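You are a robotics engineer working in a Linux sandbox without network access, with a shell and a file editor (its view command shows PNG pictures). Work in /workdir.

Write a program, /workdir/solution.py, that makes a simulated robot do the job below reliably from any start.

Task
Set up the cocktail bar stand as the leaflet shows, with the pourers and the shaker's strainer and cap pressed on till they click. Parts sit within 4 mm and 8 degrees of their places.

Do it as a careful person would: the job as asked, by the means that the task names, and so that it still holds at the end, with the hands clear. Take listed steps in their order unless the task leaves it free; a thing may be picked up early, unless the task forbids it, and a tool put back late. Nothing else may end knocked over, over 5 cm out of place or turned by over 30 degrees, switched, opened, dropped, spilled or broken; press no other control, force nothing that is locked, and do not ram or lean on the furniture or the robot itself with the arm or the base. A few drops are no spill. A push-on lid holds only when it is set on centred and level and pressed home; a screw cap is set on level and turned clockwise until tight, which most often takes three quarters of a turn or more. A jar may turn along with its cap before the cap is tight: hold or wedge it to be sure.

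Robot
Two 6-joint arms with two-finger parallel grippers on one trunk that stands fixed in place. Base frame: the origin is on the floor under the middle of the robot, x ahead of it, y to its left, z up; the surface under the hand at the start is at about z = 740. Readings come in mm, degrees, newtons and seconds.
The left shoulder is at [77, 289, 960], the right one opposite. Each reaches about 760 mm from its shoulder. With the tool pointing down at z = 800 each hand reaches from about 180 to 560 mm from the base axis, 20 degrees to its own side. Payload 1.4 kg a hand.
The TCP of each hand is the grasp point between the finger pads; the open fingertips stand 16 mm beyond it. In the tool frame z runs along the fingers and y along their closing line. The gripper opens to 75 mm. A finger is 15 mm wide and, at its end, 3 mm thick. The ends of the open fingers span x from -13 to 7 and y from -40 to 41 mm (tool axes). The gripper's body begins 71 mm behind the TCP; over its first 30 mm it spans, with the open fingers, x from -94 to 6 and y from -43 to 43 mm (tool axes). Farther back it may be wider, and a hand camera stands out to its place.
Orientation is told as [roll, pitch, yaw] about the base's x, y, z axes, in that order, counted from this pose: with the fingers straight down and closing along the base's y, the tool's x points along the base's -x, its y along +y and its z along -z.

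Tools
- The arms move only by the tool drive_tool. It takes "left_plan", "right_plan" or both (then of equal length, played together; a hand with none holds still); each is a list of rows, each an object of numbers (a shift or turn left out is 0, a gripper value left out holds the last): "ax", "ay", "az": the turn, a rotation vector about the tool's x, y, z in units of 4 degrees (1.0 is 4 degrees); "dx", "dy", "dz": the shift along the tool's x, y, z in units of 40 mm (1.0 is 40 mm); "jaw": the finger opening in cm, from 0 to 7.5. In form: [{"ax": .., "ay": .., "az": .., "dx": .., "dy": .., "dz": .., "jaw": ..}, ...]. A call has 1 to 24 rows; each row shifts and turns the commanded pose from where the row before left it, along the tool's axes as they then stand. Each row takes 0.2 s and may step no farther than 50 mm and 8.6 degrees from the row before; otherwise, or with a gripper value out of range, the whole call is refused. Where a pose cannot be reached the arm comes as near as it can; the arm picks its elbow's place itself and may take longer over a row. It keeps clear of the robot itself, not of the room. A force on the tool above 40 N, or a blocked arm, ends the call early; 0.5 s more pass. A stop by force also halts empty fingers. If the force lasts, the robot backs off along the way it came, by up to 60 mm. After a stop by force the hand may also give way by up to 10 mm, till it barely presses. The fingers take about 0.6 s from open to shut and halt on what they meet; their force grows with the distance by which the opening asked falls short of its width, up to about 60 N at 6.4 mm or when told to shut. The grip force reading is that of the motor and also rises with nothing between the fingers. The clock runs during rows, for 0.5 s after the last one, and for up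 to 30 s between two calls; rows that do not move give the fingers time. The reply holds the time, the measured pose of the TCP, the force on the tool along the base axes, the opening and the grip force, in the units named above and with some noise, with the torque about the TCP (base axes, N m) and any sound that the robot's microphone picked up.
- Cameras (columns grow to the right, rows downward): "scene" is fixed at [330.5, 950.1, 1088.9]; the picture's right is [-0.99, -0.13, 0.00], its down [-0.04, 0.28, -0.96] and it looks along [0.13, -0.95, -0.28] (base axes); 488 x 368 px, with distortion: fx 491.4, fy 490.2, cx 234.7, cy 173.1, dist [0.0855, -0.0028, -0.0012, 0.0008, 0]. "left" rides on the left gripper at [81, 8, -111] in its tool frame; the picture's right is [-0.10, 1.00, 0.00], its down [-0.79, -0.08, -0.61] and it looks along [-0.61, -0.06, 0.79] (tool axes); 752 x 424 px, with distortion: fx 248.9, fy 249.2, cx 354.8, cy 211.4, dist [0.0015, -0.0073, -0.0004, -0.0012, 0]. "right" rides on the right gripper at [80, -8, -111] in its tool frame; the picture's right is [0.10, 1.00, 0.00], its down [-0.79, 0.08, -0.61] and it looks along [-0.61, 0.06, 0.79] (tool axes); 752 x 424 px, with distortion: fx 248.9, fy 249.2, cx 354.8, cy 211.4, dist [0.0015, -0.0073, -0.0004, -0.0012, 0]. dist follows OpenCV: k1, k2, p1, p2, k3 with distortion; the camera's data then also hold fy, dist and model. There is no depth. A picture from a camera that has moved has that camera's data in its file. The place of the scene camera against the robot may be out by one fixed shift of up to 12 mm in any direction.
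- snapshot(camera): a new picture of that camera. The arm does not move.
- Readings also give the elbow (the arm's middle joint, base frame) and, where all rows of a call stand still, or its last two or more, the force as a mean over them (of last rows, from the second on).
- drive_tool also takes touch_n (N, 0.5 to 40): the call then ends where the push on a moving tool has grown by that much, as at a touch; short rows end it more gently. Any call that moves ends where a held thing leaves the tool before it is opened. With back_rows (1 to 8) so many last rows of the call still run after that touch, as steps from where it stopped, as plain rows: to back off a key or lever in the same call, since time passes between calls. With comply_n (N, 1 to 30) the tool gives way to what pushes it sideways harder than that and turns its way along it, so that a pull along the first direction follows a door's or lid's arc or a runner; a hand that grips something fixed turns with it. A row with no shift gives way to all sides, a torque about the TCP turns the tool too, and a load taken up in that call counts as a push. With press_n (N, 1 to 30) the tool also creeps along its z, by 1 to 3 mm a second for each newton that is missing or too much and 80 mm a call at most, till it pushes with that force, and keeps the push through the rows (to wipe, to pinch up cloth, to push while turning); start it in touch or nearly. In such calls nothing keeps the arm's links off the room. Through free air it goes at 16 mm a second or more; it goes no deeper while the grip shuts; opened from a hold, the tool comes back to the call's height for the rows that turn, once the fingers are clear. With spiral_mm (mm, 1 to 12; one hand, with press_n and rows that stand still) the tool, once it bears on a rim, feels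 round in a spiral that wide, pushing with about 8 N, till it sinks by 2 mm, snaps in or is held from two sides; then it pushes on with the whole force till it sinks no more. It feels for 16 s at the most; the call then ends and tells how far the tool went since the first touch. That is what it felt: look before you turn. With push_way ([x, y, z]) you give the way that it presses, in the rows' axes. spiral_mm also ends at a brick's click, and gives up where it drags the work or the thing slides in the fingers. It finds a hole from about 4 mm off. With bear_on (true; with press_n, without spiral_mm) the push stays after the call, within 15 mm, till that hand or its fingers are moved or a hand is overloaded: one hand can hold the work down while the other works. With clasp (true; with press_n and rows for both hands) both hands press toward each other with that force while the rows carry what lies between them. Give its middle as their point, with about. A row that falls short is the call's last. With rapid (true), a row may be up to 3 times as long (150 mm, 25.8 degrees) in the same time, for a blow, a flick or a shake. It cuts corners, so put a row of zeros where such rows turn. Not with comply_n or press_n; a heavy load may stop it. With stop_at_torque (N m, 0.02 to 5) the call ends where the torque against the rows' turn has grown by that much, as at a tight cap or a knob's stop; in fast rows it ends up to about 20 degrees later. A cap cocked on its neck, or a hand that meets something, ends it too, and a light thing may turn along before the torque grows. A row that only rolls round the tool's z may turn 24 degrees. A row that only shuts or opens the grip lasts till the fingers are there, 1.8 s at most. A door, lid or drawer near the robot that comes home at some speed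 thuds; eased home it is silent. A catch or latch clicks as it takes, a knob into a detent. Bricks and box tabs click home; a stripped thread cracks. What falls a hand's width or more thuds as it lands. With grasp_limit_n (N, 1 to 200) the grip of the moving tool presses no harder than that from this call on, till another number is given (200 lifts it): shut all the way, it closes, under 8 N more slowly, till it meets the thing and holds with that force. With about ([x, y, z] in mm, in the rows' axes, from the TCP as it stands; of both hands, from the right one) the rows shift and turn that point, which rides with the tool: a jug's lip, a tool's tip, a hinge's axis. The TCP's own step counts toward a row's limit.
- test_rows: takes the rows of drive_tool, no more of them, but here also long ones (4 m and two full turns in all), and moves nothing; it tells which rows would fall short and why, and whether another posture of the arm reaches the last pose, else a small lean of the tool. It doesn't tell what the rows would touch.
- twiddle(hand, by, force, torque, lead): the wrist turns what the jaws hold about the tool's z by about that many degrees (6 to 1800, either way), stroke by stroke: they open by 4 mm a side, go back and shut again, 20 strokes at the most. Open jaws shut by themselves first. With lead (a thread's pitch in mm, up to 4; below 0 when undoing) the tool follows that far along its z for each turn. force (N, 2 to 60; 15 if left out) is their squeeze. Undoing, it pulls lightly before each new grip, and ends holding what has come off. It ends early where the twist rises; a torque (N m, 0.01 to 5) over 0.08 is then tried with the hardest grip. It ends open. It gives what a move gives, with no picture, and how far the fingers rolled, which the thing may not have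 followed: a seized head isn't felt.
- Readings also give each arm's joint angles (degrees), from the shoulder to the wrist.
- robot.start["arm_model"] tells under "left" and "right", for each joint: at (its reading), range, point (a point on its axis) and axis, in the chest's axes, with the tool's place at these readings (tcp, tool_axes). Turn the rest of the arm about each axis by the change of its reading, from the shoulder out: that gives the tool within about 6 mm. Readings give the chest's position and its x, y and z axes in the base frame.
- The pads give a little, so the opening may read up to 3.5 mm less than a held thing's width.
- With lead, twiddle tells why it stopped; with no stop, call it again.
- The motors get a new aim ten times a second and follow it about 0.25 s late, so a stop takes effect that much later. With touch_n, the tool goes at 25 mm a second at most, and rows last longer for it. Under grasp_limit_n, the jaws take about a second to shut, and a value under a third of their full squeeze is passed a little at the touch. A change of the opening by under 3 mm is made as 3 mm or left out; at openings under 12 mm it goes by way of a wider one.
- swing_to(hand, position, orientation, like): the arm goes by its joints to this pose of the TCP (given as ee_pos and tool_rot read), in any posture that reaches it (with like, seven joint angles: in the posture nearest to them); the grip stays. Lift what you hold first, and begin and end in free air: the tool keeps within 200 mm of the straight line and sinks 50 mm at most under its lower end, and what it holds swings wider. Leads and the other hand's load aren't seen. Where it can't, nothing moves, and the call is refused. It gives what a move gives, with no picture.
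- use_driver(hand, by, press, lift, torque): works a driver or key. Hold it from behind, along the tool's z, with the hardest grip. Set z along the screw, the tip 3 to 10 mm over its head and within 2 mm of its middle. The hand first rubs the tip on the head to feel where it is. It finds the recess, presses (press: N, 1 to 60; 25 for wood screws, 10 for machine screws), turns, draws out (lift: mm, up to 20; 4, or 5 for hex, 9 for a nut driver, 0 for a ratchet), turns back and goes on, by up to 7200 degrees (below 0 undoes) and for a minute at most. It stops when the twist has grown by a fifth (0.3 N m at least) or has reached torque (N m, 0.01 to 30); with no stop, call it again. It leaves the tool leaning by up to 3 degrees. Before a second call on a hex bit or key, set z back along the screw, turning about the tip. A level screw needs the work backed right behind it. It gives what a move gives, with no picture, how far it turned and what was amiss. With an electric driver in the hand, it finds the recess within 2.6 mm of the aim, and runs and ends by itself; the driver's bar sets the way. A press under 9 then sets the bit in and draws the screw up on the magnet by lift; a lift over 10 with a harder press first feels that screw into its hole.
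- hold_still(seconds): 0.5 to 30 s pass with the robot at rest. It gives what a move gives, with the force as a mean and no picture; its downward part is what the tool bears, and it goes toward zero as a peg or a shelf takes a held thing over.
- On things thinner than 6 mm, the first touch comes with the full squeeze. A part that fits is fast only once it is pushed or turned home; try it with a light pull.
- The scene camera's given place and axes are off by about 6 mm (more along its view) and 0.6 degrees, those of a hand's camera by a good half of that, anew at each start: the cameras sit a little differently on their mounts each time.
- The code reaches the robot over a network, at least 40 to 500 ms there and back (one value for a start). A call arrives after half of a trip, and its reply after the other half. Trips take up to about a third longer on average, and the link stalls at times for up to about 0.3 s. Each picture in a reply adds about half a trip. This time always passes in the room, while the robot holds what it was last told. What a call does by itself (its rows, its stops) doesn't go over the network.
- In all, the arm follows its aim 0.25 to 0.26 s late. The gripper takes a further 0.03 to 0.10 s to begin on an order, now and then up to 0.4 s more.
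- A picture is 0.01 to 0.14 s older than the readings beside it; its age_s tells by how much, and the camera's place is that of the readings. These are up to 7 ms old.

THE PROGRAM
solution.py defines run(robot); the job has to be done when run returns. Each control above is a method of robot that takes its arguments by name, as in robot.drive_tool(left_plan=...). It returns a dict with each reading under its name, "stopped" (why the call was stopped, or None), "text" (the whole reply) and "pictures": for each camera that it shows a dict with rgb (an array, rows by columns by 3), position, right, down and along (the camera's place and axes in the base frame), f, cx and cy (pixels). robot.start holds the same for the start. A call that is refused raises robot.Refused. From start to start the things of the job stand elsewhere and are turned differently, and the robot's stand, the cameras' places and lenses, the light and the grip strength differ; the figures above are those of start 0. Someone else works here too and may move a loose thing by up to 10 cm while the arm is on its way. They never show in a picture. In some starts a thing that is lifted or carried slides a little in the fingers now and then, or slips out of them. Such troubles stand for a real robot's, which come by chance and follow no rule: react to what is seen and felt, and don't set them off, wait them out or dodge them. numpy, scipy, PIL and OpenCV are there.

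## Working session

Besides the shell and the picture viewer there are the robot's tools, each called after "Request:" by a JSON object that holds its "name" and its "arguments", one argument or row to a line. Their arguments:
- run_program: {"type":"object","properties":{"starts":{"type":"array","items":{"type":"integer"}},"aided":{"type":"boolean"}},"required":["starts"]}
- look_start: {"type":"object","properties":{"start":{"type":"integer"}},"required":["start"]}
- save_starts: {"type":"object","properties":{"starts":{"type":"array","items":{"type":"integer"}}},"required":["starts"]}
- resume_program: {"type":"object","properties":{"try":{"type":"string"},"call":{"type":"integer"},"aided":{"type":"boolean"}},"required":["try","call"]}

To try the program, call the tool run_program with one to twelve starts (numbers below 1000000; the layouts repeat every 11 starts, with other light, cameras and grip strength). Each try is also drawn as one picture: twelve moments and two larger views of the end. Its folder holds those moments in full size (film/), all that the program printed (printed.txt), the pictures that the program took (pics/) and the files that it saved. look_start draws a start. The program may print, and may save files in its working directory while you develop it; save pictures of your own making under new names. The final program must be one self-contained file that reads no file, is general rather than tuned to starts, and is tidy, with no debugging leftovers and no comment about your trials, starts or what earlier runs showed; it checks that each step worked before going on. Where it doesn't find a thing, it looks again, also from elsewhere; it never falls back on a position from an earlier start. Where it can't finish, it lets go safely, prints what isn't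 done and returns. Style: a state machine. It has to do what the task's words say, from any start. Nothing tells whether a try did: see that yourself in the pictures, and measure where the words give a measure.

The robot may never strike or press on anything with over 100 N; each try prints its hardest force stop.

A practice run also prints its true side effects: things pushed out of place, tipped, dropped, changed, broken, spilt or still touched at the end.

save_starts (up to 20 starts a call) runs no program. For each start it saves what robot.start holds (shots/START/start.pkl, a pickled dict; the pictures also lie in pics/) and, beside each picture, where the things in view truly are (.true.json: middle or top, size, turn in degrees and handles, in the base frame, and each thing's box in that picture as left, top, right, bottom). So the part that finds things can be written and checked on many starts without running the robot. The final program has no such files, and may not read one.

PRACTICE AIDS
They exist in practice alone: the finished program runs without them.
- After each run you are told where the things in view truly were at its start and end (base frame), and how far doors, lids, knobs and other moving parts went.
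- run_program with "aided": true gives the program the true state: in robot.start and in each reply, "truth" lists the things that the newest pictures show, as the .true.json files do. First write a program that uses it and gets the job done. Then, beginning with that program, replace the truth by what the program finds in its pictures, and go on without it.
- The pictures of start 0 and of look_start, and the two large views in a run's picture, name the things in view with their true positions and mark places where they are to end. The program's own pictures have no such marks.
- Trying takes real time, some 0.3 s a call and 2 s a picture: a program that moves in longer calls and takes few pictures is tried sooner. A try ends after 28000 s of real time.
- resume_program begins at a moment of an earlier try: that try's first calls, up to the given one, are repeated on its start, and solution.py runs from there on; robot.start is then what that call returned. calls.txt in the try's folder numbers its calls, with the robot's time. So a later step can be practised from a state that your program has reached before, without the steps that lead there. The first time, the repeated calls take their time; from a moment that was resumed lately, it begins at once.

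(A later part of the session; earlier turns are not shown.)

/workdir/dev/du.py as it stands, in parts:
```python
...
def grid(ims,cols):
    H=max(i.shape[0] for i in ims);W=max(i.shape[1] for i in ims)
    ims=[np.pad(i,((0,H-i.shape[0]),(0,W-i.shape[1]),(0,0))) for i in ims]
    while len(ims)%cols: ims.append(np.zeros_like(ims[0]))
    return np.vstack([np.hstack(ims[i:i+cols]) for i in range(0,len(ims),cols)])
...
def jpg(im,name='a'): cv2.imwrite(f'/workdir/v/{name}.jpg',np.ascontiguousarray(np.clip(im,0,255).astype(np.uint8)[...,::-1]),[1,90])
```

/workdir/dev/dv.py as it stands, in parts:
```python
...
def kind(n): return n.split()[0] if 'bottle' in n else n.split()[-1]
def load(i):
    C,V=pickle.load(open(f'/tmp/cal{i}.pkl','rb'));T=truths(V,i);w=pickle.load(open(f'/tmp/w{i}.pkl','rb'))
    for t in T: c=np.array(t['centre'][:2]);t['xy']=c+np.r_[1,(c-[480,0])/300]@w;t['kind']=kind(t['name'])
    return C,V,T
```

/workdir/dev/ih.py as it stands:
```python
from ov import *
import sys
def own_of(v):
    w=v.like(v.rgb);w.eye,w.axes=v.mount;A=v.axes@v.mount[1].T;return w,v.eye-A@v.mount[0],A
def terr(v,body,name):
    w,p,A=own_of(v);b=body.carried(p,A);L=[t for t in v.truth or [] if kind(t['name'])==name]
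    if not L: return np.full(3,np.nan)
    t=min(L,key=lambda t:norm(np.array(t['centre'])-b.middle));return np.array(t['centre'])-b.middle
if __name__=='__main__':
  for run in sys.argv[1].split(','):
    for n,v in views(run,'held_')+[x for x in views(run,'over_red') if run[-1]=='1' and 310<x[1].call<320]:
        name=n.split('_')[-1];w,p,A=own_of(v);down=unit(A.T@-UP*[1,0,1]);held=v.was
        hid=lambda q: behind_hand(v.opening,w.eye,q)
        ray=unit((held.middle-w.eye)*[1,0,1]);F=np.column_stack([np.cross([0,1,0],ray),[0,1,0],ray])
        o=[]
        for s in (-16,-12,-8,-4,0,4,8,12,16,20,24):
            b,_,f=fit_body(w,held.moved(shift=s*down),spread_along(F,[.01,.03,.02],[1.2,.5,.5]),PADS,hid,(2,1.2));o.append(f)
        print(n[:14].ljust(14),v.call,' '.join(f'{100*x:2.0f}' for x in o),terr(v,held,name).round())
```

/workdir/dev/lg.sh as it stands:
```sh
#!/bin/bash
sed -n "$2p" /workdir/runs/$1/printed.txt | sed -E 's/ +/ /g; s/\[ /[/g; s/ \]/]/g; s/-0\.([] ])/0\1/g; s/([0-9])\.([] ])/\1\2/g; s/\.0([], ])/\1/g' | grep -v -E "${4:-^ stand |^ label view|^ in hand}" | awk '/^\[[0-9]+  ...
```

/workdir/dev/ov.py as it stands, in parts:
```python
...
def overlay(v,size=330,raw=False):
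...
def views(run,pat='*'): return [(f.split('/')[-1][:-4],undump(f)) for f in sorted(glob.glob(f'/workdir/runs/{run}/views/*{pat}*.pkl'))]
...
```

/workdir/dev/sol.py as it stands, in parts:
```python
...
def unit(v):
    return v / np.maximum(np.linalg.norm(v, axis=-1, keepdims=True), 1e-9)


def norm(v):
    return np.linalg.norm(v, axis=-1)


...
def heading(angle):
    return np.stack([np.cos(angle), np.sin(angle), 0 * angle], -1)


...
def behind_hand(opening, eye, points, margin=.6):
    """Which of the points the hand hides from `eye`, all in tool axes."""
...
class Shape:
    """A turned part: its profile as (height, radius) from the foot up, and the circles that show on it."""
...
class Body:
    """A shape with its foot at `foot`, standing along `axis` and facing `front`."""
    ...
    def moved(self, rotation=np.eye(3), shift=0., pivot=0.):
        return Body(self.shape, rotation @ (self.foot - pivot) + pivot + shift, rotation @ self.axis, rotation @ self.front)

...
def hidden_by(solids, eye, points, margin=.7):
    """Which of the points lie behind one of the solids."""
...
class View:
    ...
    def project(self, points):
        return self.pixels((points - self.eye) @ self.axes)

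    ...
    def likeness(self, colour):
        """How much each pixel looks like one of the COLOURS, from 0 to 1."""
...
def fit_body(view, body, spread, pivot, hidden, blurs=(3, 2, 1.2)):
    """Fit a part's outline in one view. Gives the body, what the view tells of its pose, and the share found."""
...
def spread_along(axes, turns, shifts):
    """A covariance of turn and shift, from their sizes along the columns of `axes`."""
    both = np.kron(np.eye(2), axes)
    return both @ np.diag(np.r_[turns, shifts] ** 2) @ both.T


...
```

```bash
cd /workdir/dev; cat > /tmp/pr2.py <<'E'
import pickle,numpy as np,collections
D=pickle.load(open('/tmp/pr.pkl','rb'))
G=collections.defaultdict(list)
for run,n,name,seated,j,e,f,d,i,o,w in D:
    name='bottle' if name in('red','green','orange') else name
    G[name,int(seated),'absent' if j else 'pres' if 0<=e<13 else '?'].append((f,d,i,o,w,run[-8:]+n[:3],e))
for k in sorted(G):
    A=np.array([g[:5] for g in G[k]])
    if k[2]=='?': print(k,[(g[5],round(g[6]),*np.round(g[:5],2).tolist()) for g in G[k]][:7]);continue
    q=[0,10,50] if k[2]=='pres' else [100,90,50]
    print(*k,len(A),'f',np.percentile(A[:,0],q).round(2),'in',np.percentile(A[:,2],q).round(2),'in-out',np.percentile(A[:,2]-A[:,3],q).round(2),'wood',np.percentile(A[:,4],[100-x for x in q]).round(2),'d',np.percentile(A[:,1],[100-x for x in q]).round())
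E
./py /tmp/pr2.py
```

```text
bottle 0 absent 32 f [0.16 0.13 0.08] in [0.63 0.49 0.13] in-out [ 0.39  0.19 -0.04] wood [0.   0.24 0.76] d [ 2.  7. 13.]
bottle 0 pres 16 f [0.2  0.27 0.34] in [0.42 0.45 0.56] in-out [0.19 0.42 0.47] wood [0.14 0.09 0.05] d [4. 3. 2.]
bottle 1 absent 64 f [0.27 0.2  0.12] in [0.79 0.66 0.17] in-out [ 0.34  0.28 -0.03] wood [0.   0.02 0.2 ] d [ 2.  5. 11.]
bottle 1 pres 32 f [0.29 0.3  0.37] in [0.39 0.44 0.61] in-out [0.27 0.29 0.46] wood [0.09 0.05 0.02] d [6. 4. 3.]
('cap', 0, '?') [('6_start0135', -1, 0.3, 3.76, 0.32, 0.03, 0.43), ('6_start0143', -1, 0.2, 1.03, 0.53, 0.47, 0.34), ('6_start1146', -1, 0.3, 2.57, 0.31, 0.01, 0.39), ('6_start1154', -1, 0.18, 2.22, 0.49, 0.53, 0.35), ('6_start4231', -1, 0.3, 3.41, 0.59, 0.48, 0.26)]
cap 0 absent 12 f [0.18 0.17 0.11] in [0.29 0.22 0.1 ] in-out [ 0.04  0.03 -0.05] wood [0.01 0.02 0.45] d [ 2.  3. 11.]
cap 0 pres 1 f [0.19 0.19 0.19] in [0.54 0.54 0.54] in-out [0.28 0.28 0.28] wood [0.28 0.28 0.28] d [5. 5. 5.]
jar 0 absent 6 f [0.14 0.13 0.11] in [0.5  0.49 0.43] in-out [0.29 0.27 0.2 ] wood [0.08 0.23 0.41] d [12. 13. 16.]
jar 0 pres 3 f [0.41 0.41 0.42] in [0.44 0.45 0.45] in-out [0.44 0.44 0.44] wood [0.05 0.05 0.05] d [2. 2. 2.]
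jar 1 absent 6 f [0.23 0.2  0.12] in [0.36 0.29 0.2 ] in-out [ 0.11  0.07 -0.05] wood [0.01 0.01 0.15] d [11. 11. 12.]
jar 1 pres 3 f [0.35 0.36 0.37] in [0.46 0.46 0.46] in-out [0.35 0.36 0.38] wood [0. 0. 0.] d [3. 3. 2.]
jigger 0 absent 6 f [0.13 0.12 0.1 ] in [0.82 0.62 0.21] in-out [ 0.28  0.24 -0.04] wood [0.05 0.1  0.34] d [ 7.  9. 14.]
jigger 0 pres 3 f [0.25 0.26 0.3 ] in [0.34 0.35 0.39] in-out [0.18 0.19 0.27] wood [0.42 0.41 0.38] d [2. 2. 2.]
jigger 1 absent 6 f [0.17 0.15 0.12] in [0.44 0.31 0.03] in-out [ 0.02  0.01 -0.02] wood [0.   0.   0.22] d [ 1.  5. 13.]
jigger 1 pres 3 f [0.32 0.34 0.43] in [0.33 0.35 0.39] in-out [0.3  0.3  0.33] wood [0.04 0.04 0.04] d [3. 3. 3.]
('muddler', 0, '?') [('5_start1008', 14, 0.34, 1.49, 0.7, 0.01, 0.08), ('5_start5045', 15, 0.34, 1.88, 0.69, 0.01, 0.02), ('6_start1178', 14, 0.35, 2.53, 0.72, 0.01, 0.08)]
muddler 0 absent 20 f [0.2  0.15 0.1 ] in [0.7  0.59 0.02] in-out [ 0.51  0.37 -0.  ] wood [0.07 0.2  0.59] d [ 3.  5. 12.]
muddler 0 pres 7 f [0.29 0.3  0.32] in [0.62 0.64 0.74] in-out [0.62 0.64 0.73] wood [0.08 0.08 0.02] d [8. 6. 3.]
muddler 1 absent 12 f [0.18 0.17 0.12] in [0.71 0.69 0.17] in-out [ 0.54  0.45 -0.03] wood [0.01 0.01 0.11] d [ 0.  3. 13.]
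muddler 1 pres 6 f [0.29 0.29 0.31] in [0.58 0.66 0.76] in-out [0.49 0.51 0.56] wood [0.02 0.01 0.01] d [3. 3. 3.]
('pick', 0, '?') [('5_start1014', 13, 0.45, 1.37, 0.52, 0.13, 0.23), ('5_start1044', 15, 0.36, 1.9, 0.51, 0.16, 0.22), ('5_start1054', 16, 0.34, 0.84, 0.51, 0.15, 0.21), ('5_start3240', 53, 0.08, 8.38, 0.15, 0.18, 0.8), ('5_start3269', 142, 0.2, 9.83, 0.22, 0.28, 0.0), ('5_start3239', 49, 0.26, 10.61, 0.21, 0.08, 0.1), ('5_start3276', 44, 0.06, 7.82, 0.06, 0.07, 0.48)]
pick 0 absent 90 f [0.53 0.15 0.07] in [0.47 0.23 0.11] in-out [ 0.29  0.03 -0.  ] wood [0.   0.11 0.54] d [ 0.  3. 11.]
pick 0 pres 30 f [0.34 0.35 0.42] in [0.31 0.33 0.41] in-out [0.2  0.22 0.26] wood [0.35 0.25 0.18] d [5. 4. 2.]
('pick', 1, '?') [('6_start4308', 35, 0.2, 17.57, 0.26, 0.19, 0.05)]
pick 1 absent 38 f [0.59 0.3  0.11] in [0.42 0.36 0.08] in-out [0.38 0.23 0.  ] wood [0.   0.   0.09] d [0. 3. 8.]
pick 1 pres 18 f [0.23 0.25 0.31] in [0.28 0.37 0.42] in-out [0.26 0.33 0.37] wood [0.08 0.06 0.01] d [15. 12.  5.]
('pourer', 0, '?') [('6_start1083', 19, 0.31, 7.14, 0.7, 0.05, 0.0), ('6_start1104', 14, 0.22, 2.54, 0.63, 0.03, 0.01), ('6_start4105', 42, 0.06, 11.51, 0.01, 0.12, 0.58), ('6_start4120', 29, 0.12, 19.02, 0.21, 0.17, 0.42)]
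pourer 0 absent 46 f [0.16 0.12 0.07] in [0.48 0.15 0.03] in-out [ 0.39  0.   -0.02] wood [0.   0.08 0.6 ] d [0. 3. 9.]
pourer 0 pres 19 f [0.21 0.23 0.27] in [0.37 0.47 0.58] in-out [0.37 0.44 0.51] wood [0.11 0.04 0.02] d [6. 4. 2.]
('pourer', 1, '?') [('6_start0047', 308, 0.07, 2.65, 0.02, 0.02, 0.08), ('6_start4060', 237, 0.1, 9.89, 0.01, 0.02, 0.01), ('6_start4155', 18, 0.47, 14.64, 0.6, 0.01, 0.01), ('6_start4059', 233, 0.24, 16.93, 0.03, 0.09, 0.0), ('6_start4154', 18, 0.33, 12.93, 0.5, 0.0, 0.01)]
pourer 1 absent 70 f [0.43 0.23 0.15] in [0.77 0.23 0.01] in-out [ 0.59  0.09 -0.  ] wood [0.   0.   0.06] d [ 0.  4. 12.]
pourer 1 pres 30 f [0.25 0.26 0.44] in [0.4  0.45 0.6 ] in-out [0.3  0.42 0.58] wood [0.04 0.02 0.01] d [17.  4.  2.]
('stirrer', 0, '?') [('5_start1001', 13, 0.25, 3.92, 0.21, 0.1, 0.44), ('6_start1167', 13, 0.19, 3.95, 0.19, 0.08, 0.34)]
stirrer 0 absent 12 f [0.2  0.15 0.12] in [0.18 0.16 0.1 ] in-out [0.03 0.03 0.  ] wood [0.17 0.23 0.5 ] d [ 0.  3. 11.]
stirrer 0 pres 4 f [0.22 0.22 0.25] in [0.16 0.17 0.19] in-out [0.11 0.12 0.14] wood [0.47 0.42 0.29] d [7. 6. 5.]
('stirrer', 1, '?') [('5_start1007', 14, 0.33, 4.39, 0.21, 0.04, 0.16), ('6_start1177', 13, 0.3, 0.77, 0.22, 0.05, 0.23)]
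stirrer 1 absent 12 f [0.26 0.25 0.15] in [0.31 0.29 0.2 ] in-out [0.22 0.16 0.04] wood [0.02 0.05 0.18] d [5. 5. 8.]
stirrer 1 pres 4 f [0.26 0.28 0.34] in [0.19 0.21 0.25] in-out [0.16 0.17 0.18] wood [0.28 0.24 0.15] d [5. 5. 4.]
('strainer', 0, '?') [('6_start1137', 13, 0.21, 1.54, 0.38, 0.15, 0.46), ('6_start4182', 526, 0.06, 10.89, 0.37, 0.47, 0.34), ('6_start4188', 360, 0.03, 13.64, 0.38, 0.22, 0.53), ('6_start4208', 15, 0.11, 6.72, 0.33, 0.13, 0.36)]
strainer 0 absent 12 f [0.08 0.08 0.05] in [0.82 0.25 0.13] in-out [ 0.2   0.04 -0.03] wood [0.02 0.23 0.77] d [3. 4. 8.]
strainer 0 pres 2 f [0.17 0.17 0.2 ] in [0.44 0.44 0.46] in-out [0.27 0.28 0.31] wood [0.34 0.33 0.29] d [3. 3. 3.]
strainer 1 absent 6 f [0.24 0.19 0.12] in [0.41 0.35 0.14] in-out [ 0.06  0.03 -0.03] wood [0.08 0.18 0.44] d [ 6.  9. 14.]
strainer 1 pres 3 f [0.14 0.16 0.25] in [0.46 0.47 0.5 ] in-out [0.31 0.33 0.41] wood [0.26 0.25 0.2 ] d [3. 3. 1.]
tin 0 absent 6 f [0.08 0.08 0.06] in [0.87 0.85 0.08] in-out [ 0.17  0.14 -0.02] wood [0.   0.01 0.31] d [ 3.  7. 14.]
tin 0 pres 3 f [0.23 0.24 0.26] in [0.32 0.34 0.46] in-out [0.31 0.32 0.4 ] wood [0.23 0.2  0.09] d [3. 3. 2.]
tin 1 absent 6 f [0.19 0.19 0.11] in [0.28 0.26 0.19] in-out [ 0.   0.  -0.1] wood [0.09 0.14 0.24] d [ 9. 10. 14.]
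tin 1 pres 3 f [0.29 0.3  0.32] in [0.09 0.09 0.1 ] in-out [-0.18 -0.15 -0.03] wood [0.24 0.2  0.03] d [3. 3. 3.]
```

```bash
cd /workdir/dev; ./lg.sh 036_start4 1,3000 400 | grep -n -E "TROUBLE|plan|press|inspect|search" | sed -E 's/ \[[-0-9. ]+\] \[[-0-9., ]+\] [0-9] \|/,/g' | cut -c1-210 | sed -n 7,100p
```

```text
30:176 plan:orange pourer cost 3.4 left axis [-0.9 0 -0.5] at [303.8 93.1 750] |
37:204 inspect: left [-1.5 -1.1 -0.5] [0.4 -0.1 0] 0.38 T[4, 1, 1] z[839, 884] tilt0 yaw169.0 |
38:205 plan_press: regrip cost 3.3 left axis [-0.3 0 -0.9] |
41:214 press: press 8, press 12, press 16, press 20, press 24, press 28, press 32,TROUBLE orange pourer: stopped in row 3 (left hand): the arm was blocked (hand 
45:233 press: press 8, press 12, press 16, press 20, press 24, press 28, press 32,TROUBLE orange pourer: stopped in row 3 (left hand): the arm was bl
46:244 put_away: put cost inf [217.5 29.2 750] [1 0 0] |TROUBLE orange pourer: there is no spot for the part in this grip |
50:260 press: press 8, press 12, press 16, press 20, press 24, press 28, press 32,TROUBLE orange pourer: stopped in row 3 (left hand): the arm was blocked (hand on
51:271 put_away: put cost inf [217.5 29.2 750] [1 0 0] |TROUBLE orange pourer: there is no spot for the part in this grip |
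55:282 press: press 8, press 12, press 16, press 20, press 24, press 28, press 32, press 36,TROUBLE orange pourer
56:292 put_away: put cost inf [217.5 29.2 750] [1 0 0] |TROUBLE orange pourer: there is no spot for the part in this grip |
57:294 put_away: put cost inf [217.5 29.2 750] [1 0 0] |TROUBLE orange pourer: there is no spot for the part in this grip |
58:296 put_away: put cost inf [217.5 29.2 750] [1 0 0] |TROUBLE orange pourer: there is no spot for the part in this grip |
59:300 inspect: left [-10 -5.1 -0.2] [-0.1 -0.3 0] 0.23 T[167, -126, -111] z[738, 762] tilt90 yaw177.0 |
60:301 plan:green pourer cost 4.4 left axis [-0.9 0 -0.5] at [473.3 266.8 861.3] |
61:301 approach: refit [-8.6 -4.4 -0.9] [2.5 -0.1 0] 0.07 T[175, -121, -110] z[738, 762] tilt90 yaw177.0 |TROUBLE green pourer: the part is not where it was |
62:306 search: found pourer [650.2 57.5 750] [0.5 -0.9 0] 1.24 T[-265, -97, 0] z[740, 760] tilt90 yaw66.0 |
63:349 plan:green pourer cost 12 left axis [0.9 0 -0.5] at [382.2 -37.7 750] |
70:377 inspect: left [-1 0.8 0] [-0.8 -0.4 0] 0.41 T[4, 0, 0] z[839, 884] tilt0 yaw90.0 |
71:378 plan_press: regrip cost 3.6 left axis [-0.5 0 -0.9] |
74:386 press: press 8, press 12, press 16, press 20,
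75:393 inspect: left [-2.8 1.4 -0.5] [-0.2 0.8 0] 0.54 T[5, -1, 0] z[838, 883] tilt0 yaw90.0 |
80:413 inspect: left [-0.4 1.9 -0.5] [-0.1 -0.1 0] 0.38 T[3, -1, 0] z[756, 851] tilt0 yaw-124.0 |
85:429 inspect: left [-2.3 1.8 -1.3] [0 -0.1 0] 0.39 T[6, -2, 1] z[756, 851] tilt0 yaw-96.0 |
90:445 inspect: left [-2.1 -0.7 -1.7] [0 -0.1 0] 0.37 T[5, 0, 1] z[756, 851] tilt0 yaw-92.0 |
92:450 plan:red pourer cost 18.8 left axis [1 0 0] at [604.2 118.6 750] |
93:450 approach: refit [11.1 0.5 0] [-0.1 0.1 -0.5] 0.04 T[25, 22, 0] z[738, 762] tilt90 yaw177.0 |TROUBLE red pourer: the part is not where it was |
94:456 search: found pourer [635 141.2 750] [-0.3 -1 0] 1.49 T[5, 0, 0] z[738, 762] tilt90 yaw177.0 |
95:467 plan:red pourer cost 25.2 left axis [-0.7 -0.2 0.7] at [650.2 57.5 750] |
97:469 grasp: at grip [4.7 -3.2 6.2] [-0.6 -0.9 -0.3] | closed 27.3 21.5 |TROUBLE red pourer: the fingers did not close on the part |
98:479 search: found pourer [650 69.5 750] [0.3 1 0] 1.37 T[5, 0, 0] z[738, 762] tilt90 yaw-8.0 |
99:491 plan:red pourer cost 27 left axis [0 1 0] at [650 69.5 750] |
105:513 inspect: left [-5.6 -2.5 -0.2] [0.1 0 -5.6] 0.04 T[30, 13, 0] z[737, 763] tilt90 yaw-157.0 |TROUBLE red pourer: the part is not where it was put |
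106:514 search: found pourer [267.7 610.2 750] [-0.5 0.9 0] 1.82 T[5, 0, 0] z[737, 763] tilt90 yaw-157.0 |
107:524 plan:red pourer cost 3.5 left axis [-0.9 0 -0.5] at [267.7 610.2 750] |
121:585 withdraw: foot [3.4 1.8 1.3] [-0.8, 0.2, 0] |TROUBLE red pourer: the part does not go in |
122:589 put_away: put cost inf [217.5 29.2 750] [1 0 0] |TROUBLE red pourer: there is no spot for the part in this grip |
126:603 inspect: left [8.6 -1 2.3] [0.1 1.1 0] 0.29 T[9, 0, 0] z[840, 888] tilt9 yaw25.0 |
127:604 plan_press: regrip cost 3.4 left axis [-0.3 0 -0.9] |
130:612 press: press 8, press 12, press 16, press 20, press 24, press 28,
131:621 inspect: left [2.3 3.1 0] [-0.1 -0.1 0] 0.08 T[-14, 0, -1] z[838, 883] tilt0 yaw24.0 |TROUBLE red pourer: the part is not where it was put |
132:622 search:
133:666 plan:tin cost 7.1 right axis [0.2 0 -1] at [200 -234.6 790] |
140:693 inspect: left [-0.8 0.4 -0.8] [0.1 0.1 0] 0.33 T[4, -1, 1] z[758, 858] tilt0 yaw80.0 |
141:694 plan:strainer cost 9.3 right axis [0.3 0 -0.9] at [173 -421.6 762.5] |
142:694 approach: refit [8.6 -6.8 0] [0 0 0] 0.06 T[418, 313, -1] z[740, 785] tilt0 yaw-104.0 |TROUBLE strainer: the part is not where it was |
143:700 search: found strainer [309 -326.6 762.5] [0 0 1] 0.71 T[291, 212, 0] z[740, 785] tilt0 yaw-104.0 |
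144:711 plan:strainer cost 4.1 right axis [-0.5 0 -0.9] at [309 -326.6 762.5] |
145:711 approach: refit [8.7 -15 0.5] [0 0 0] 0.03 T[282, 227, -1] z[740, 785] tilt0 yaw-104.0 |TROUBLE strainer: the part is not where it was |
146:716 search: found strainer [595.4 -127.6 767.6] [-1 0 -0.3] 0.5 T[5, 13, -6] z[740, 785] tilt0 yaw-104.0 |
147:758 plan:strainer cost 18.6 right axis [1 0 0] at [595.4 -127.6 767.6] |
149:762 grasp: at grip [2.6 2.1 4.6] [0.4 -0.7 0.2] | closed 0 28.0 |TROUBLE strainer: the fingers did not close on the part |
150:772 search: found strainer [606.4 -125.5 762.5] [0 0 1] 0.84 T[5, 4, 0] z[740, 785] tilt0 yaw-118.0 |
151:782 plan:strainer cost 2.9 right axis [-0.5 0 -0.9] at [606.4 -125.5 762.5] |
158:803 press: press 8, press 12, press 16,
159:809 inspect: left [1.3 -2.5 -1.5] [0 0 0] 0.25 T[1, 2, 1] z[849, 894] tilt0 yaw-78.0 |
160:810 plan:cap cost 3.5 right axis [-0.5 0 -0.9] at [316 -333.6 752] |
167:828 press: press 8, press 12, press 16, press 20,
168:835 inspect: left [0.9 -3.2 -0.7] [0 0 0] 0.3  |
169:836 plan:jigger cost 2.4 left axis [-0.5 0 -0.9] at [533 354.4 765] |
178:877 inspect: left [-2.9 0.4 -0.7] [0 0.1 0] 0.45 T[5, 0, 1] z[760, 810] tilt0 yaw153.0 |
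179:878 plan:jar cost 1.7 left axis [-0.2 0 -1] at [321 480.4 774] |
186:902 inspect: left [-1.6 -0.3 -0.6] [0 0 0] 0.32 T[4, 1, 1] z[758, 826] tilt0 yaw-120.0 |
187:903 plan:stirrer cost 2 right axis [-0.5 0 -0.9] at [515 -204.6 818.5] |
198:957 inspect: left [-2 -2.1 -0.3] [-0.1 -0.1 0] 0.36 T[4, 3, 1] z[745, 894] tilt1 yaw-82.0 |
199:958 plan:muddler cost 4.6 right axis [-0.6 0 -0.8] at [509 -273.6 815] |
206:979 inspect: left [-0.8 -2 0.3] [0.1 0 0] 0.3 T[4, 3, 0] z[748, 890] tilt0 yaw-93.0 |
207:980 plan:pick 1 cost 3.4 left axis [-0.6 0 -0.8] at [520 -99.6 789.2] |
215:1016 inspect: left [-3.4 0.5 0] [0.4 0.4 0] 0.48 T[6, 0, 0] z[746, 837] tilt1 yaw-34.0 |
216:1017 plan:pick 2 cost 4.6 left axis [-0.6 0 -0.8] at [514 -142.6 789.2] |
224:1056 inspect: left [-1.3 3.4 0.2] [0.3 0.3 0] 0.43 T[5, -3, 0] z[745, 837] tilt3 yaw-44.0 |
225:1057 plan:pick 3 cost 4.8 right axis [-0.6 0 -0.8] at [454 -293.6 789.2] |
230:1068 sight_tip: tip [-5.6 2.4 4.3] 0.51 T[3, 2, -1] z[838, 930] tilt3 yaw-43 mine [-1.8 -5.8 57] |TROUBLE pick 3: a place is out of the right arm's reach |
231:1072 carry: put cost inf [407.5 217.6 746] [0 0 1] |TROUBLE pick 3: there is no spot for the part in this grip |
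234:1081 inspect: left [-1.7 -1 -0.2] [-1.1 -1.9 0] 0.11 T[20, 25, -40] z[733, 757] tilt86 yaw-26.0 |
235:1082 plan:pick 3 cost 2.6 left axis [-0.3 0 -0.9] at [335.2 -133 785.1] |
236:1082 approach: refit [-3.9 0.9 0] [0.3 0 0] 0.05 T[24, 24, -40] z[733, 757] tilt86 yaw-26.0 |TROUBLE pick 3: the part is not where it was |
237:1089 search: found pick [348.4 -109.2 744.6] [0.5 0.9 0.1] 3.37 T[7, 1, 0] z[733, 757] tilt86 yaw-26.0 |
238:1100 plan:pick 3 cost 4.5 right axis [-0.6 0 -0.8] at [457 -249.6 789.2] |
246:1139 sight_tip: tip [-22.9 -1.8 12] 0.36 T[-7, -9, -3] z[840, 932] tilt8 yaw-31 mine [-12.7 -13.5 54.2] |TROUBLE pick 3: a place is out of the right arm's reach |
249:1150 inspect: left [7.5 -3.6 0] [-0.9 -1.4 0] 0.09 T[-13, -27, -40] z[733, 757] tilt86 yaw-19.0 |TROUBLE pick 3: the part is not where it was put |
250:1151 search: found pick [251.2 -61.4 744.6] [0.3 1 0.1] 3.41 T[2, 0, 0] z[733, 757] tilt86 yaw-19.0 |
251:1161 plan:pick 3 cost 11.3 right axis [-0.9 0 -0.4] at [251.2 -61.4 744.6] |
259:1208 inspect: left [-16.2 12.8 0] [2.5 2.7 0] 0.22 T[19, 23, 0] z[745, 837] tilt3 yaw-44.0 |
260:1209 plan:pick 4 cost 32.4 right axis [-1 0 0] at [348.4 -109.2 744.6] |
266:1225 inspect: left [-1.9 -0.4 -0.3] [0.3 0 -1.7] 0.48 T[5, 0, 0] z[733, 756] tilt86 yaw-1.0 |
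267:1226 plan:pick 4 cost 8 right axis [-0.9 0 -0.4] at [279.2 -50.9 744.6] |
272:1239 sight_tip:TROUBLE pick 4: the right arm fell short |
274:1244 sight_tip:TROUBLE pick 4: the right arm fell short |
277:1256 inspect: left [-1.4 -0.1 0.2] [0.1 0.1 0.6] 0.44 T[7, 1, 0] z[733, 756] tilt86 yaw-120.0 |
278:1257 plan:pick 4 cost 12.1 right axis [-0.9 0 -0.4] at [241.4 -89.8 744.7] |
283:1270 sight_tip:TROUBLE pick 4: the right arm fell short |
285:1275 sight_tip:TROUBLE pick 4: the right arm fell short |
288:1287 inspect: left [-0.3 2.1 0.4] [0 0.1 -1.1] 0.5 T[6, 0, 0] z[733, 756] tilt86 yaw-91.0 |
289:1288 plan:pick 4 cost 12.7 right axis [-0.9 0 -0.4] at [240.3 -89.8 744.9] |
```

```bash
cd /workdir/dev; ./lg.sh 036_start4 1,3000 900 > /tmp/l4.txt; sed -n '35,45p;123,131p' /tmp/l4.txt | cut -c1-620; grep -n "blocked" ../runs/036_start4/printed.txt | head -2 | cut -c1-300
```

```text
189 insert: over [1.2 0.3 -0.1] [-0.1 -0.7 0.5] 0.25 T[7, 0, 2] z[862, 908] tilt2 yaw161.0 | rim [-0.8 0.2 0] 0.4 | start [0.5 0.2 0.1] [-0.2 0 0.4] | try [-0.2 0.2 -0.7] [0 -0.2 0.1] 0.25 T[7, 0, 1] z[840, 885] tilt0 yaw162.0 | rim [-1.6 -0.1 0] 0.37 | foot [-4.1 1.6 -10.4] [2.9, 0, -0.3] |
199 lower: down [0.1 -0.1 -0.5] [0 -0.4 -0.1] 0.26 T[7, 0, 0] z[840, 885] tilt1 yaw162.0 | rim [0.4 -0.3 0.1] 0.42 | foot [0.8 0.3 -10.7] [-3.4, 2, 6.3] |
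204 inspect: left [-1.5 -1.1 -0.5] [0.4 -0.1 0] 0.38 T[4, 1, 1] z[839, 884] tilt0 yaw169.0 |
205 plan_press: regrip cost 3.3 left axis [-0.3 0 -0.9] |
205 approach: refit [-0.5 -0.5 0] [0.3 0.6 0] 0.42 T[3, 1, 1] z[839, 884] tilt0 yaw169.0 |
207 grasp: at grip [-2.3 -1.2 -2.7] [0.1 0.9 0] | closed 18.5 20.0 |
214 press: press 8 [-1 -1.8 0.9] [-1.3, 0.4, 5] 0 | press 12 [-0.7 -1.5 0.2] [0.9, 1.1, 8.7] 0 | press 16 [-1 -0.2 -0.7] [1.1, 1.3, 13.9] 0 | press 20 [-1.4 0.3 -1.5] [0.8, 0.4, 17.8] 0 | press 24 [-3.9 1.1 -3.9] [0.2, 0.8, 22.6] 0 | press 28 [-5.2 1.4 -7.4] [1.4, 0.8, 26] 0 | press 32 [-6.1 1.8 -9.5] [2.4, 0, 29.8] 0 |TROUBLE orange pourer: stopped in row 3 (left hand): the arm was blocked (hand on something outside); the commanded pose is now the measured one |
225 carry: put cost 1.7 [483.4 271.9 839] [0 0 1] |
226 insert: over [-0.3 -0.1 -0.9] [-0.3 0.6 0.4] 0.32 T[3, 2, 1] z[866, 911] tilt1 yaw179.0 | rim [-0.8 0.1 0] 0.41 | start [1 0 0] [0 -0.2 -0.1] | try [1.4 0 0.2] [0 0.6 0] 0.3 T[4, 0, 2] z[839, 887] tilt7 yaw177.0 | rim [-0.6 0.6 0] 0.29 | foot [-5.7 0.7 -10.4] [2.3, 0.4, 2.5] |
231 lower: down [-0.6 -0.1 0.4] [0.1 -0.7 -0.1] 0.29 T[4, 1, 2] z[839, 887] tilt8 yaw177.0 | rim [-0.5 0.8 0] 0.33 | foot [-4.6 0.6 -10.5] [2, -0.9, 5.1] |
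233 press: press 8 [-4.7 1.9 0.9] [-1.2, 0.1, 7.9] 0 | press 12 [-5.3 1.5 0.5] [-0.7, -0.4, 10.5] 0 | press 16 [-5.5 1 -0.2] [-0.7, -1, 13.9] 0 | press 20 [-6.1 2.1 -0.7] [-0.9, -0.8, 18.6] 0 | press 24 [-8 2.3 -2.7] [-0.1, -1.2, 21.9] 0 | press 28 [-9.3 2.2 -7.3] [1.8, -1.6, 24.9] 0 | press 32 [-9.3 1.9 -8.7] [1.9, -0.7, 29.8] 0 |TROUBLE orange pourer: stopped in row 3 (left hand): the arm was blocked (hand on something outside); the commanded pose is now the measured one |
591 carry: put cost 2.1 [483.2 143.5 839] [0 0 1] |
592 insert: over [0.9 0 -0.7] [0 1.3 0] 0.28 T[14, -1, 1] z[859, 906] tilt5 yaw25.0 | rim [1.6 0.4 0.2] 0.24 | start [0.1 -0.3 -0.5] [-0.1 0.2 -0.1] | try [0.6 -0.2 -0.8] [0 1.1 0] 0.3 T[16, -2, 2] z[845, 891] tilt3 yaw25.0 | rim [0.7 0.2 0] 0.29 | foot [-0.2 1.2 -5.9] [1.3, -1.3, 0.7] |
598 lower: down [0.6 0.1 -1.1] [0 0.5 0] 0.35 T[15, -1, 1] z[845, 891] tilt1 yaw25.0 | rim [1.4 -0.3 0.1] 0.18 | foot [2.1 -0.6 -6.6] [-6.1, 1.7, 8.2] |
603 inspect: left [8.6 -1 2.3] [0.1 1.1 0] 0.29 T[9, 0, 0] z[840, 888] tilt9 yaw25.0 |
604 plan_press: regrip cost 3.4 left axis [-0.3 0 -0.9] |
604 approach: refit [14.4 -2.5 0.3] [-2.4 1.3 0] 0.48 T[3, 1, 2] z[840, 888] tilt9 yaw25.0 |
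606 grasp: at grip [-0.4 0.2 -0.9] [-0.2 0.2 0.1] | closed 18.7 20.0 |
612 press: press 8 [1.5 -0.4 1.3] [3.1, -1.2, 7.8] 1 | press 12 [1.2 0.5 0.1] [-0.7, -0.1, 9.6] 1 | press 16 [0.4 1.2 -0.5] [0.2, -0.8, 14.1] 1 | press 20 [-0.7 2.2 -1.4] [0.3, -1, 19.1] 1 | press 24 [-4.7 3.9 -3.7] [-0.8, -0.9, 21.4] 1 | press 28 [-9.2 4.8 -8] [-1, -0.5, 25.5] 2 |
621 inspect: left [2.3 3.1 0] [-0.1 -0.1 0] 0.08 T[-14, 0, -1] z[838, 883] tilt0 yaw24.0 |TROUBLE red pourer: the part is not where it was put |
168:TROUBLE orange pourer: stopped in row 3 (left hand): the arm was blocked (hand on something outside); the commanded pose is now the measured one
195:TROUBLE orange pourer: stopped in row 3 (left hand): the arm was blocked (hand on something outside); the commanded pose is now the measured one
```

```bash
cd /workdir/dev; grep -h -A22 -E "^(strainer|cap) cost" ../runs/036_start[014]/printed.txt | grep -E "^(strainer|cap)|  down|  try" | cut -c1-150 | head -14
cat > /tmp/sl.py <<'E'
from ih import *
def silhouette(view, body):
    mask = np.zeros_like(view.free)
    heights, radii = body.shape.profile.T
    rings = view.project(body.at(heights)[:, None] + radii[:, None, None] * heading(np.arange(24) * np.pi / 12) @ body.axes.T)
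    for pair in zip(rings, rings[1:]):
        cv2.fillConvexPoly(mask, cv2.convexHull(np.vstack(pair).round().astype(np.int32)), 1)
    return mask
def fill(v,body,colour):
    m=silhouette(v,body);L=v.likeness(colour);k=np.ones((15,15),np.uint8)
    ins=m&~cv2.erode(m,k)&v.free;out=cv2.dilate(m,k)&~m&v.free
    return (L*ins).sum()/(ins.sum()+30)-(L*out).sum()/(out.sum()+30)
for run in '036_start0 036_start1 036_start3 036_start4'.split():
  o=[]
  for n,v in views(run,'held_')+views(run,'over_'):
    name=n.split('_')[-1];k=KINDS[name];w,p,A=own_of(v);w.free=v.free*0+1;down=unit(A.T@-UP*[1,0,1]);held=v.was
    hid=lambda q: behind_hand(v.opening,w.eye,q)
    wf=copy.copy(w);wf.free=v.free;wf.cache={}
    ray=unit((held.middle-w.eye)*[1,0,1]);F=np.column_stack([np.cross([0,1,0],ray),[0,1,0],ray]);S=spread_along(F,[.01,.03,.02],[1.3,.5,.3])
    R=[]
    for s in (0,5,10,15,20,25,30):
        b,_,f=fit_body(w,held.moved(shift=s*down),S+(s>0)*np.outer(np.r_[0,0,0,2*down],np.r_[0,0,0,2*down]),PADS,hid,(2,1.2));R.append((f,fill(wf,b,k.colour),b,s))
    sc=[f*(.15+max(c,0)) for f,c,b,s in R];far=[i for i in range(1,7) if norm(R[i][2].middle-R[0][2].middle)>3.5];j=max(far,key=lambda i:sc[i]);je=max(far,key=lambda i:R[i][0])
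    if sc[j]>.8*sc[0] or R[je][0]>R[0][0]: print(run[-1],n,'near',np.round(R[0][:2],2),terr(v,R[0][2],name).round(),'| s',R[j][3],np.round(R[j][:2],2),'ratio',round(sc[j]/sc[0],2),terr(v,R[j][2],name).round(),'edges',round(R[je][0]/R[0][0],2))
E
time ./py /tmp/sl.py
```

```text
strainer cost 5.9 right axis [ 0.2 -0.  -1. ] at [ 206.  -220.   762.5]
   try [-0.4 -0.1  0.8] [0.2 0.2 0.1] 0.44 T[3, 2, 6] z[858.0, 904.0] tilt0 yaw131.0
   down [-0.3 -0.2  0.4] [ 0.2 -0.   0.2] 0.38 T[3, 1, 5] z[857.0, 904.0] tilt1 yaw130.0
cap cost 2.3 right axis [-0.3 -0.  -0.9] at [ 394. -445.  752.]
   try [-0.3 -0.2  0.4] [ 0.  -0.6 -0. ] 0.43 
   down [-0.1  0.  -0. ] [-0.   0.1  0. ] 0.43 
strainer cost 3.2 right axis [-0.2 -0.  -1. ] at [ 220.  -419.5  762.5]
   try [-2.  -0.1  0.7] [ 0.1 -2.7 -0. ] 0.3 T[8, 4, 4] z[849.0, 899.0] tilt4 yaw-159.0
   down [-0.6 -0.1  0.3] [ 0.1 -0.7 -0.1] 0.4 T[8, 3, 5] z[849.0, 897.0] tilt2 yaw-158.0
cap cost 2.2 right axis [-0.3 -0.  -0.9] at [ 424.  -533.5  752. ]
   try [-0.1 -0.1 -0. ] [-0.  -0.7  0.1] 0.37 
   down [ 0.1 -0.1 -0.1] [ 0.1 -0.1 -0.1] 0.43 
strainer cost 9.3 right axis [ 0.3 -0.  -0.9] at [ 173.  -421.6  762.5]
strainer cost 4.1 right axis [-0.5 -0.  -0.9] at [ 309.  -326.6  762.5]
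0 032_held_pourer near [0.2 0.5] [ 5. -1.  1.] | s 10 [0.2 0.5] ratio 1.35 [ 5. -2. 11.] edges 1.34
0 075_held_pourer near [0.2 0.5] [ 2. -2.  2.] | s 5 [0.3 0.5] ratio 1.35 [ 3. -3.  7.] edges 1.32
0 104_held_pourer near [0.2 0.6] [ 3. -4.  2.] | s 5 [0.3 0.6] ratio 1.27 [ 4. -4.  8.] edges 1.25
0 127_held_strainer near [0.2 0.1] [ 7. -2.  1.] | s 5 [0.4 0.1] ratio 2.02 [ 4. -2.  5.] edges 1.73
0 025_over_red near [0.4 0.4] [ 1.  0. -0.] | s 15 [0.4 0.3] ratio 0.9 [1. 3. 5.] edges 0.96
0 084_over_pourer near [0.2 0.5] [4. 1. 2.] | s 10 [0.2 0.2] ratio 0.46 [ 4.  1. 13.] edges 1.08
0 128_over_strainer near [0.3 0.1] [4. 0. 2.] | s 10 [0.4 0.2] ratio 1.65 [3. 2. 8.] edges 1.27
1 014_held_green near [0.2 0.5] [7. 3. 1.] | s 15 [0.3 0.4] ratio 1.07 [7. 5. 5.] edges 1.16
1 028_held_red near [0.3 0.3] [8. 2. 1.] | s 15 [0.3 0.3] ratio 0.86 [ 7.  5. 10.] edges 0.9
1 054_held_red near [ 0.4 -0.1] [  8.   2. -20.] | s 15 [0.4 0.3] ratio 2.66 [9. 1. 1.] edges 0.83
1 084_held_pourer near [0.3 0.6] [11.  1.  0.] | s 10 [0.4 0.6] ratio 1.24 [11.  4.  3.] edges 1.21
1 105_held_pourer near [0.3 0.4] [12.  6.  0.] | s 10 [0.3 0.4] ratio 0.97 [13.  4.  3.] edges 0.98
1 138_held_strainer near [0.2 0.1] [13.  3.  2.] | s 5 [0.3 0.1] ratio 1.57 [12.  3.  6.] edges 1.43
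1 162_held_jar near [0.3 0.2] [6. 3. 5.] | s 10 [0.3 0.2] ratio 1.06 [2. 2. 6.] edges 1.08
1 005_over_orange near [0.5 0.3] [10.  3.  0.] | s 15 [0.3 0.4] ratio 0.82 [ 9.  3. 10.] edges 0.68
1 015_over_green near [0.3 0.3] [8. 2. 1.] | s 10 [0.3 0.4] ratio 1.13 [8. 2. 5.] edges 1.08
1 029_over_red near [0.4 0.1] [11.  6. -2.] | s 10 [0.3 0.1] ratio 0.84 [10.  4.  3.] edges 0.74
1 031_over_red near [0.5 0.1] [12.  7. -3.] | s 20 [0.3 0.2] ratio 0.97 [11.  4.  8.] edges 0.6
1 033_over_red near [0.4 0.1] [11.  8. -3.] | s 25 [0.2 0.2] ratio 0.83 [12.  8. 22.] edges 0.7
1 035_over_red near [0.5 0.1] [11.  7. -3.] | s 20 [0.2 0.2] ratio 0.81 [12.  7. 14.] edges 0.74
1 039_over_red near [0.4 0.1] [11.  6. -5.] | s 25 [0.2 0.3] ratio 0.87 [12.  7. 19.] edges 0.64
1 043_over_red near [0.4 0.1] [11.  6. -4.] | s 25 [0.3 0.2] ratio 1.2 [11.  6. 22.] edges 0.95
1 045_over_red near [0.4 0.1] [11.  6. -3.] | s 10 [0.4 0.1] ratio 0.91 [11.  5.  2.] edges 0.88
1 049_over_red near [0.3 0.2] [12. -1. -6.] | s 10 [0.4 0.2] ratio 1.06 [12.  0. -3.] edges 1.11
1 055_over_red near [ 0.4 -0.2] [  7.   3. -21.] | s 20 [0.4 0.3] ratio 2.91 [8. 3. 1.] edges 1.0
1 057_over_red near [ 0.2 -0.1] [  9.   3. -20.] | s 15 [0.2 0.2] ratio 2.96 [10.  3.  1.] edges 1.55
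1 058_over_red near [ 0.2 -0.1] [  7.   3. -21.] | s 30 [0.3 0.1] ratio 2.3 [9. 4. 4.] edges 1.22
1 060_over_red near [ 0.2 -0.1] [  8.   4. -17.] | s 20 [0.3 0.2] ratio 3.09 [8. 4. 0.] edges 1.39
1 133_over_tin near [0.3 0. ] [11.  4.  1.] | s 30 [0.2 0. ] ratio 0.81 [ 8.  5. 32.] edges 0.7
1 139_over_strainer near [0.4 0.1] [9. 3. 4.] | s 20 [0.2 0.2] ratio 0.94 [ 6.  3. 21.] edges 0.62
3 014_held_green near [0.2 0.1] [-9.  2. -0.] | s 15 [0.1 0.1] ratio 0.84 [-9.  2.  8.] edges 0.87
3 051_held_pourer near [0.3 0.4] [-8.  4.  2.] | s 5 [0.3 0.4] ratio 1.02 [-8.  5.  6.] edges 1.01
3 072_held_pourer near [0.2 0.4] [-7.  3.  0.] | s 10 [0.3 0.4] ratio 1.46 [-8.  4.  9.] edges 1.47
3 039_over_pourer near [0.3 0.5] [-9.  4.  1.] | s 10 [0.3 0.5] ratio 0.92 [-9.  6.  4.] edges 0.92
3 069_over_pourer near [0.2 0.4] [-5.  2.  1.] | s 15 [0.2 0.2] ratio 0.68 [-6.  3. 11.] edges 1.16
4 032_held_pourer near [0.3 0.5] [4. 1. 0.] | s 15 [0.3 0.5] ratio 1.13 [ 5.  2. 13.] edges 1.07
4 127_held_pourer near [0.2 0.6] [3. 1. 1.] | s 5 [0.3 0.6] ratio 1.37 [3. 1. 6.] edges 1.4
4 215_held_strainer near [ 0.2 -0. ] [7. 2. 0.] | s 10 [0.2 0. ] ratio 0.84 [6. 3. 6.] edges 0.65
4 015_over_green near [0.6 0.2] [ 4. -2. -2.] | s 10 [0.5 0.3] ratio 0.9 [3. 0. 2.] edges 0.84
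4 047_over_pourer near [0.3 0.5] [3. 1. 2.] | s 15 [0.3 0.5] ratio 1.11 [-0.  2.  5.] edges 1.09
4 082_over_pourer near [0.4 0.5] [ 5.  0. -1.] | s 10 [0.3 0.5] ratio 0.84 [5. 3. 4.] edges 0.85
4 119_over_pourer near [0.3 0.6] [ 6. -1. -0.] | s 10 [0.3 0.6] ratio 0.93 [ 3. -2.  4.] edges 0.92
4 128_over_pourer near [0.3 0.4] [11. -2.  1.] | s 15 [0.2 0.2] ratio 0.48 [11. -1. 12.] edges 1.03
4 216_over_strainer near [ 0.4 -0. ] [1. 2. 2.] | s 20 [0.2 0.1] ratio 0.89 [-2.  1. 18.] edges 0.48
4 225_over_cap near [ 0.3 -0.1] [nan nan nan] | s 15 [0.2 0.1] ratio 0.91 [nan nan nan] edges 0.69
real	0m21.525s
user	0m41.268s
sys	0m1.032s
```

```bash
cd /workdir/dev; cat > /tmp/o2.py <<'E'
from ih import *
ims=[]
for run,pat in [('036_start0','127_held'),('036_start1','138_held'),('036_start0','075_held'),('036_start3','072_held')]:
    n,v=views(run,pat)[0];w,p,A=own_of(v);held=v.was
    hid=lambda q: behind_hand(v.opening,w.eye,q)
    ray=unit((held.middle-w.eye)*[1,0,1]);F=np.column_stack([np.cross([0,1,0],ray),[0,1,0],ray]);S=spread_along(F,[.01,.03,.02],[1.3,.5,.3])
    v.held,_,f=fit_body(w,held,S,PADS,hid,(2,1.2));print(n,f,held.foot,held.axis,v.held.foot-held.foot)
    ims+=[overlay(v,350,True),overlay(v,350)]
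jpg(grid(ims,4))
E
./py /tmp/o2.py; grep -n "def jpg" -A6 du.py
```

```text
127_held_strainer 0.2847888756083071 [-7.2 -0.2 49.4] [ 0.2  0.  -1. ] [-0.9  0.3  0.3]
138_held_strainer 0.2729284440585179 [ 7.6  0.1 49.3] [-0.2 -0.  -1. ] [ 0.6 -0.2  0.6]
075_held_pourer 0.21220490986780044 [11.1 -0.1 16.6] [-0.9  0.  -0.5] [1.5 0.  1.4]
072_held_pourer 0.23175759965945897 [12.1  0.1 18.2] [-0.9 -0.  -0.5] [-0.4  0.  -0. ]
39:def jpg(im,name='a'): cv2.imwrite(f'/workdir/v/{name}.jpg',np.ascontiguousarray(np.clip(im,0,255).astype(np.uint8)[...,::-1]),[1,90])
```

View /workdir/v/a.jpg

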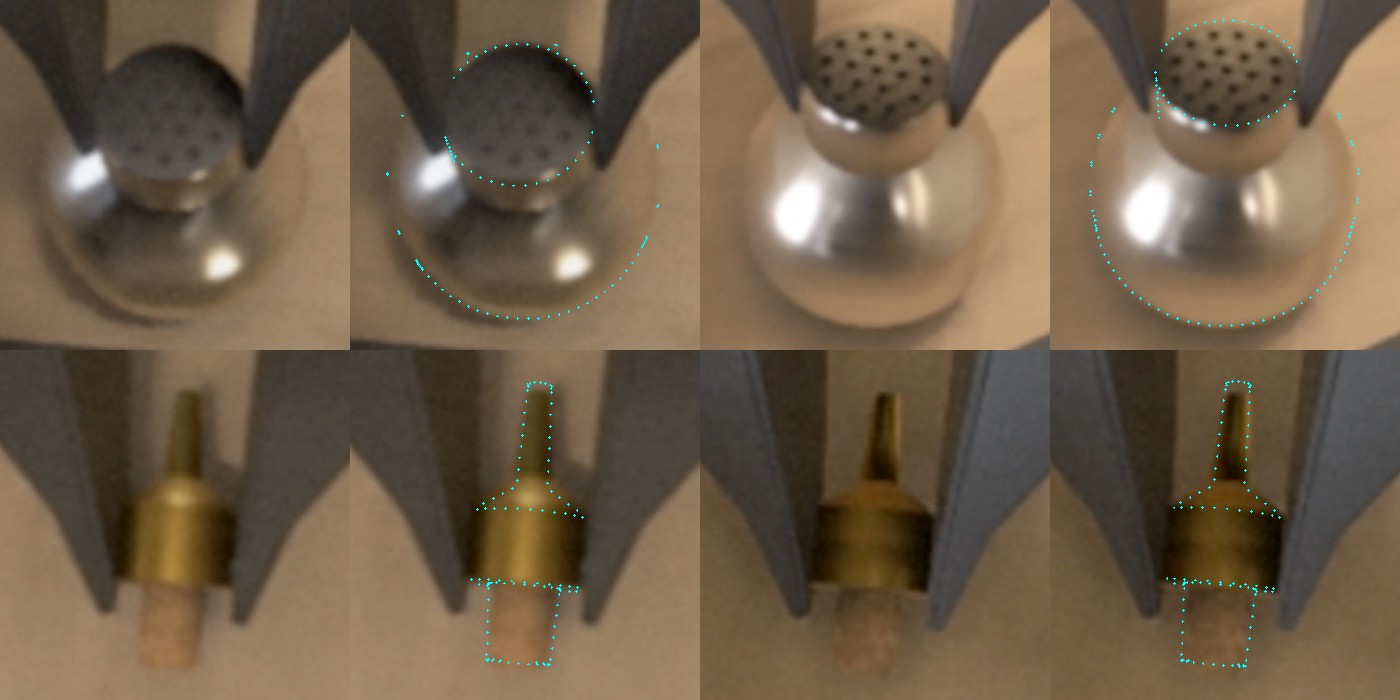

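```bash
cd /workdir/dev; cat > /tmp/o3.py <<'E'
from ih import *
RUNS='036_start0 036_start1 036_start3 036_start4'.split()
def data(name,tags):
    D=[]
    for run in RUNS:
        for tag in tags:
            for n,v in views(run,tag+name):
                if hasattr(v,'held'):
                    if tag!='held_': 
                        continue
                    w,p,A=own_of(v);hid=lambda q,v=v,w=w: behind_hand(v.opening,w.eye,q);b=v.was
                    ray=unit((b.middle-w.eye));F=np.column_stack([unit(np.cross([0,1,0],ray)),unit(np.cross(ray,np.cross([0,1,0],ray))),ray]);S=spread_along(F,[.02,.03,.03],[1.3,1,.1]);D.append((w,b,S,PADS,hid))
                else:
                    b=v.body;L=[t for t in v.truth or [] if kind(t['name'])==name]
                    if name!='cap' and (not L or min(norm(np.array(t['centre'])-b.middle) for t in L)>13): continue
                    b=b.moved(shift=(v.was.middle-b.middle)*[0,0,1])
                    D.append((v,b,spread_along(np.eye(3),[.02,.02,.05] if b.axis[2]<.7 else [.004]*3,[1.5,1.5,.1]),b.middle,lambda q,v=v: hidden_by(v.solids,v.eye,q)))
    return D
def mean_found(D,shape):
    o=[]
    for v,b,S,piv,hid in D:
        _,_,f=fit_body(v,Body(shape,b.foot,b.axis,b.front),S,piv,hid,());o.append(f)
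    return np.mean(o)
def tune(D,make,x,steps,rounds=3):
    x=np.array(x,float)
    D=[(v,fit_body(v,b,S,piv,hid,(2,1.2))[0],S,piv,hid) for v,b,S,piv,hid in D]
    best=mean_found(D,make(x));print(len(D),'start',round(best,3))
    for r in range(rounds):
        for k in range(len(x)):
            for sg in (1,-1):
                moved=False
                while True:
                    y=x.copy();y[k]+=sg*steps[k]/(1+r*.7);f=mean_found(D,make(y))
                    if f>best+.0005: x,best,moved=y,f,True
                    else: break
                if moved: break
        print(round(best,3),x.round(2),flush=True)
    return x
if __name__=='__main__':
    D=data('pourer',['held_','pre_'])[::2]
    def make(x):
        r0,r1,h1,R,h2,h3,r3,L,r4,h0=x
        return Shape([(h0,r0),(h1,r1),(h1+.1,R),(h2,R),(h3,r3),(L,r4)],[(h0,r0),(h1,r1),(h1+.1,R),(h2,R),(L,r4)])
    tune(D,make,[5,5.7,12,10,23,28,2.5,45,2,0],[.25,.25,.4,.2,.4,.5,.25,.5,.2,.4])
E
time ./py /tmp/o3.py
```

```text
23 start 0.303
0.4 [ 4.8  5.2 11.2  9.8 23.  29.5  3.  45.   2.   0. ]
0.412 [ 4.8  5.  11.2  9.8 23.  29.5  3.3 45.   2.   0. ]
0.418 [ 4.8  5.  11.2  9.8 23.  29.5  3.3 45.   1.9  0.2]
real	0m12.858s
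user	0m13.907s
sys	0m0.369s
```

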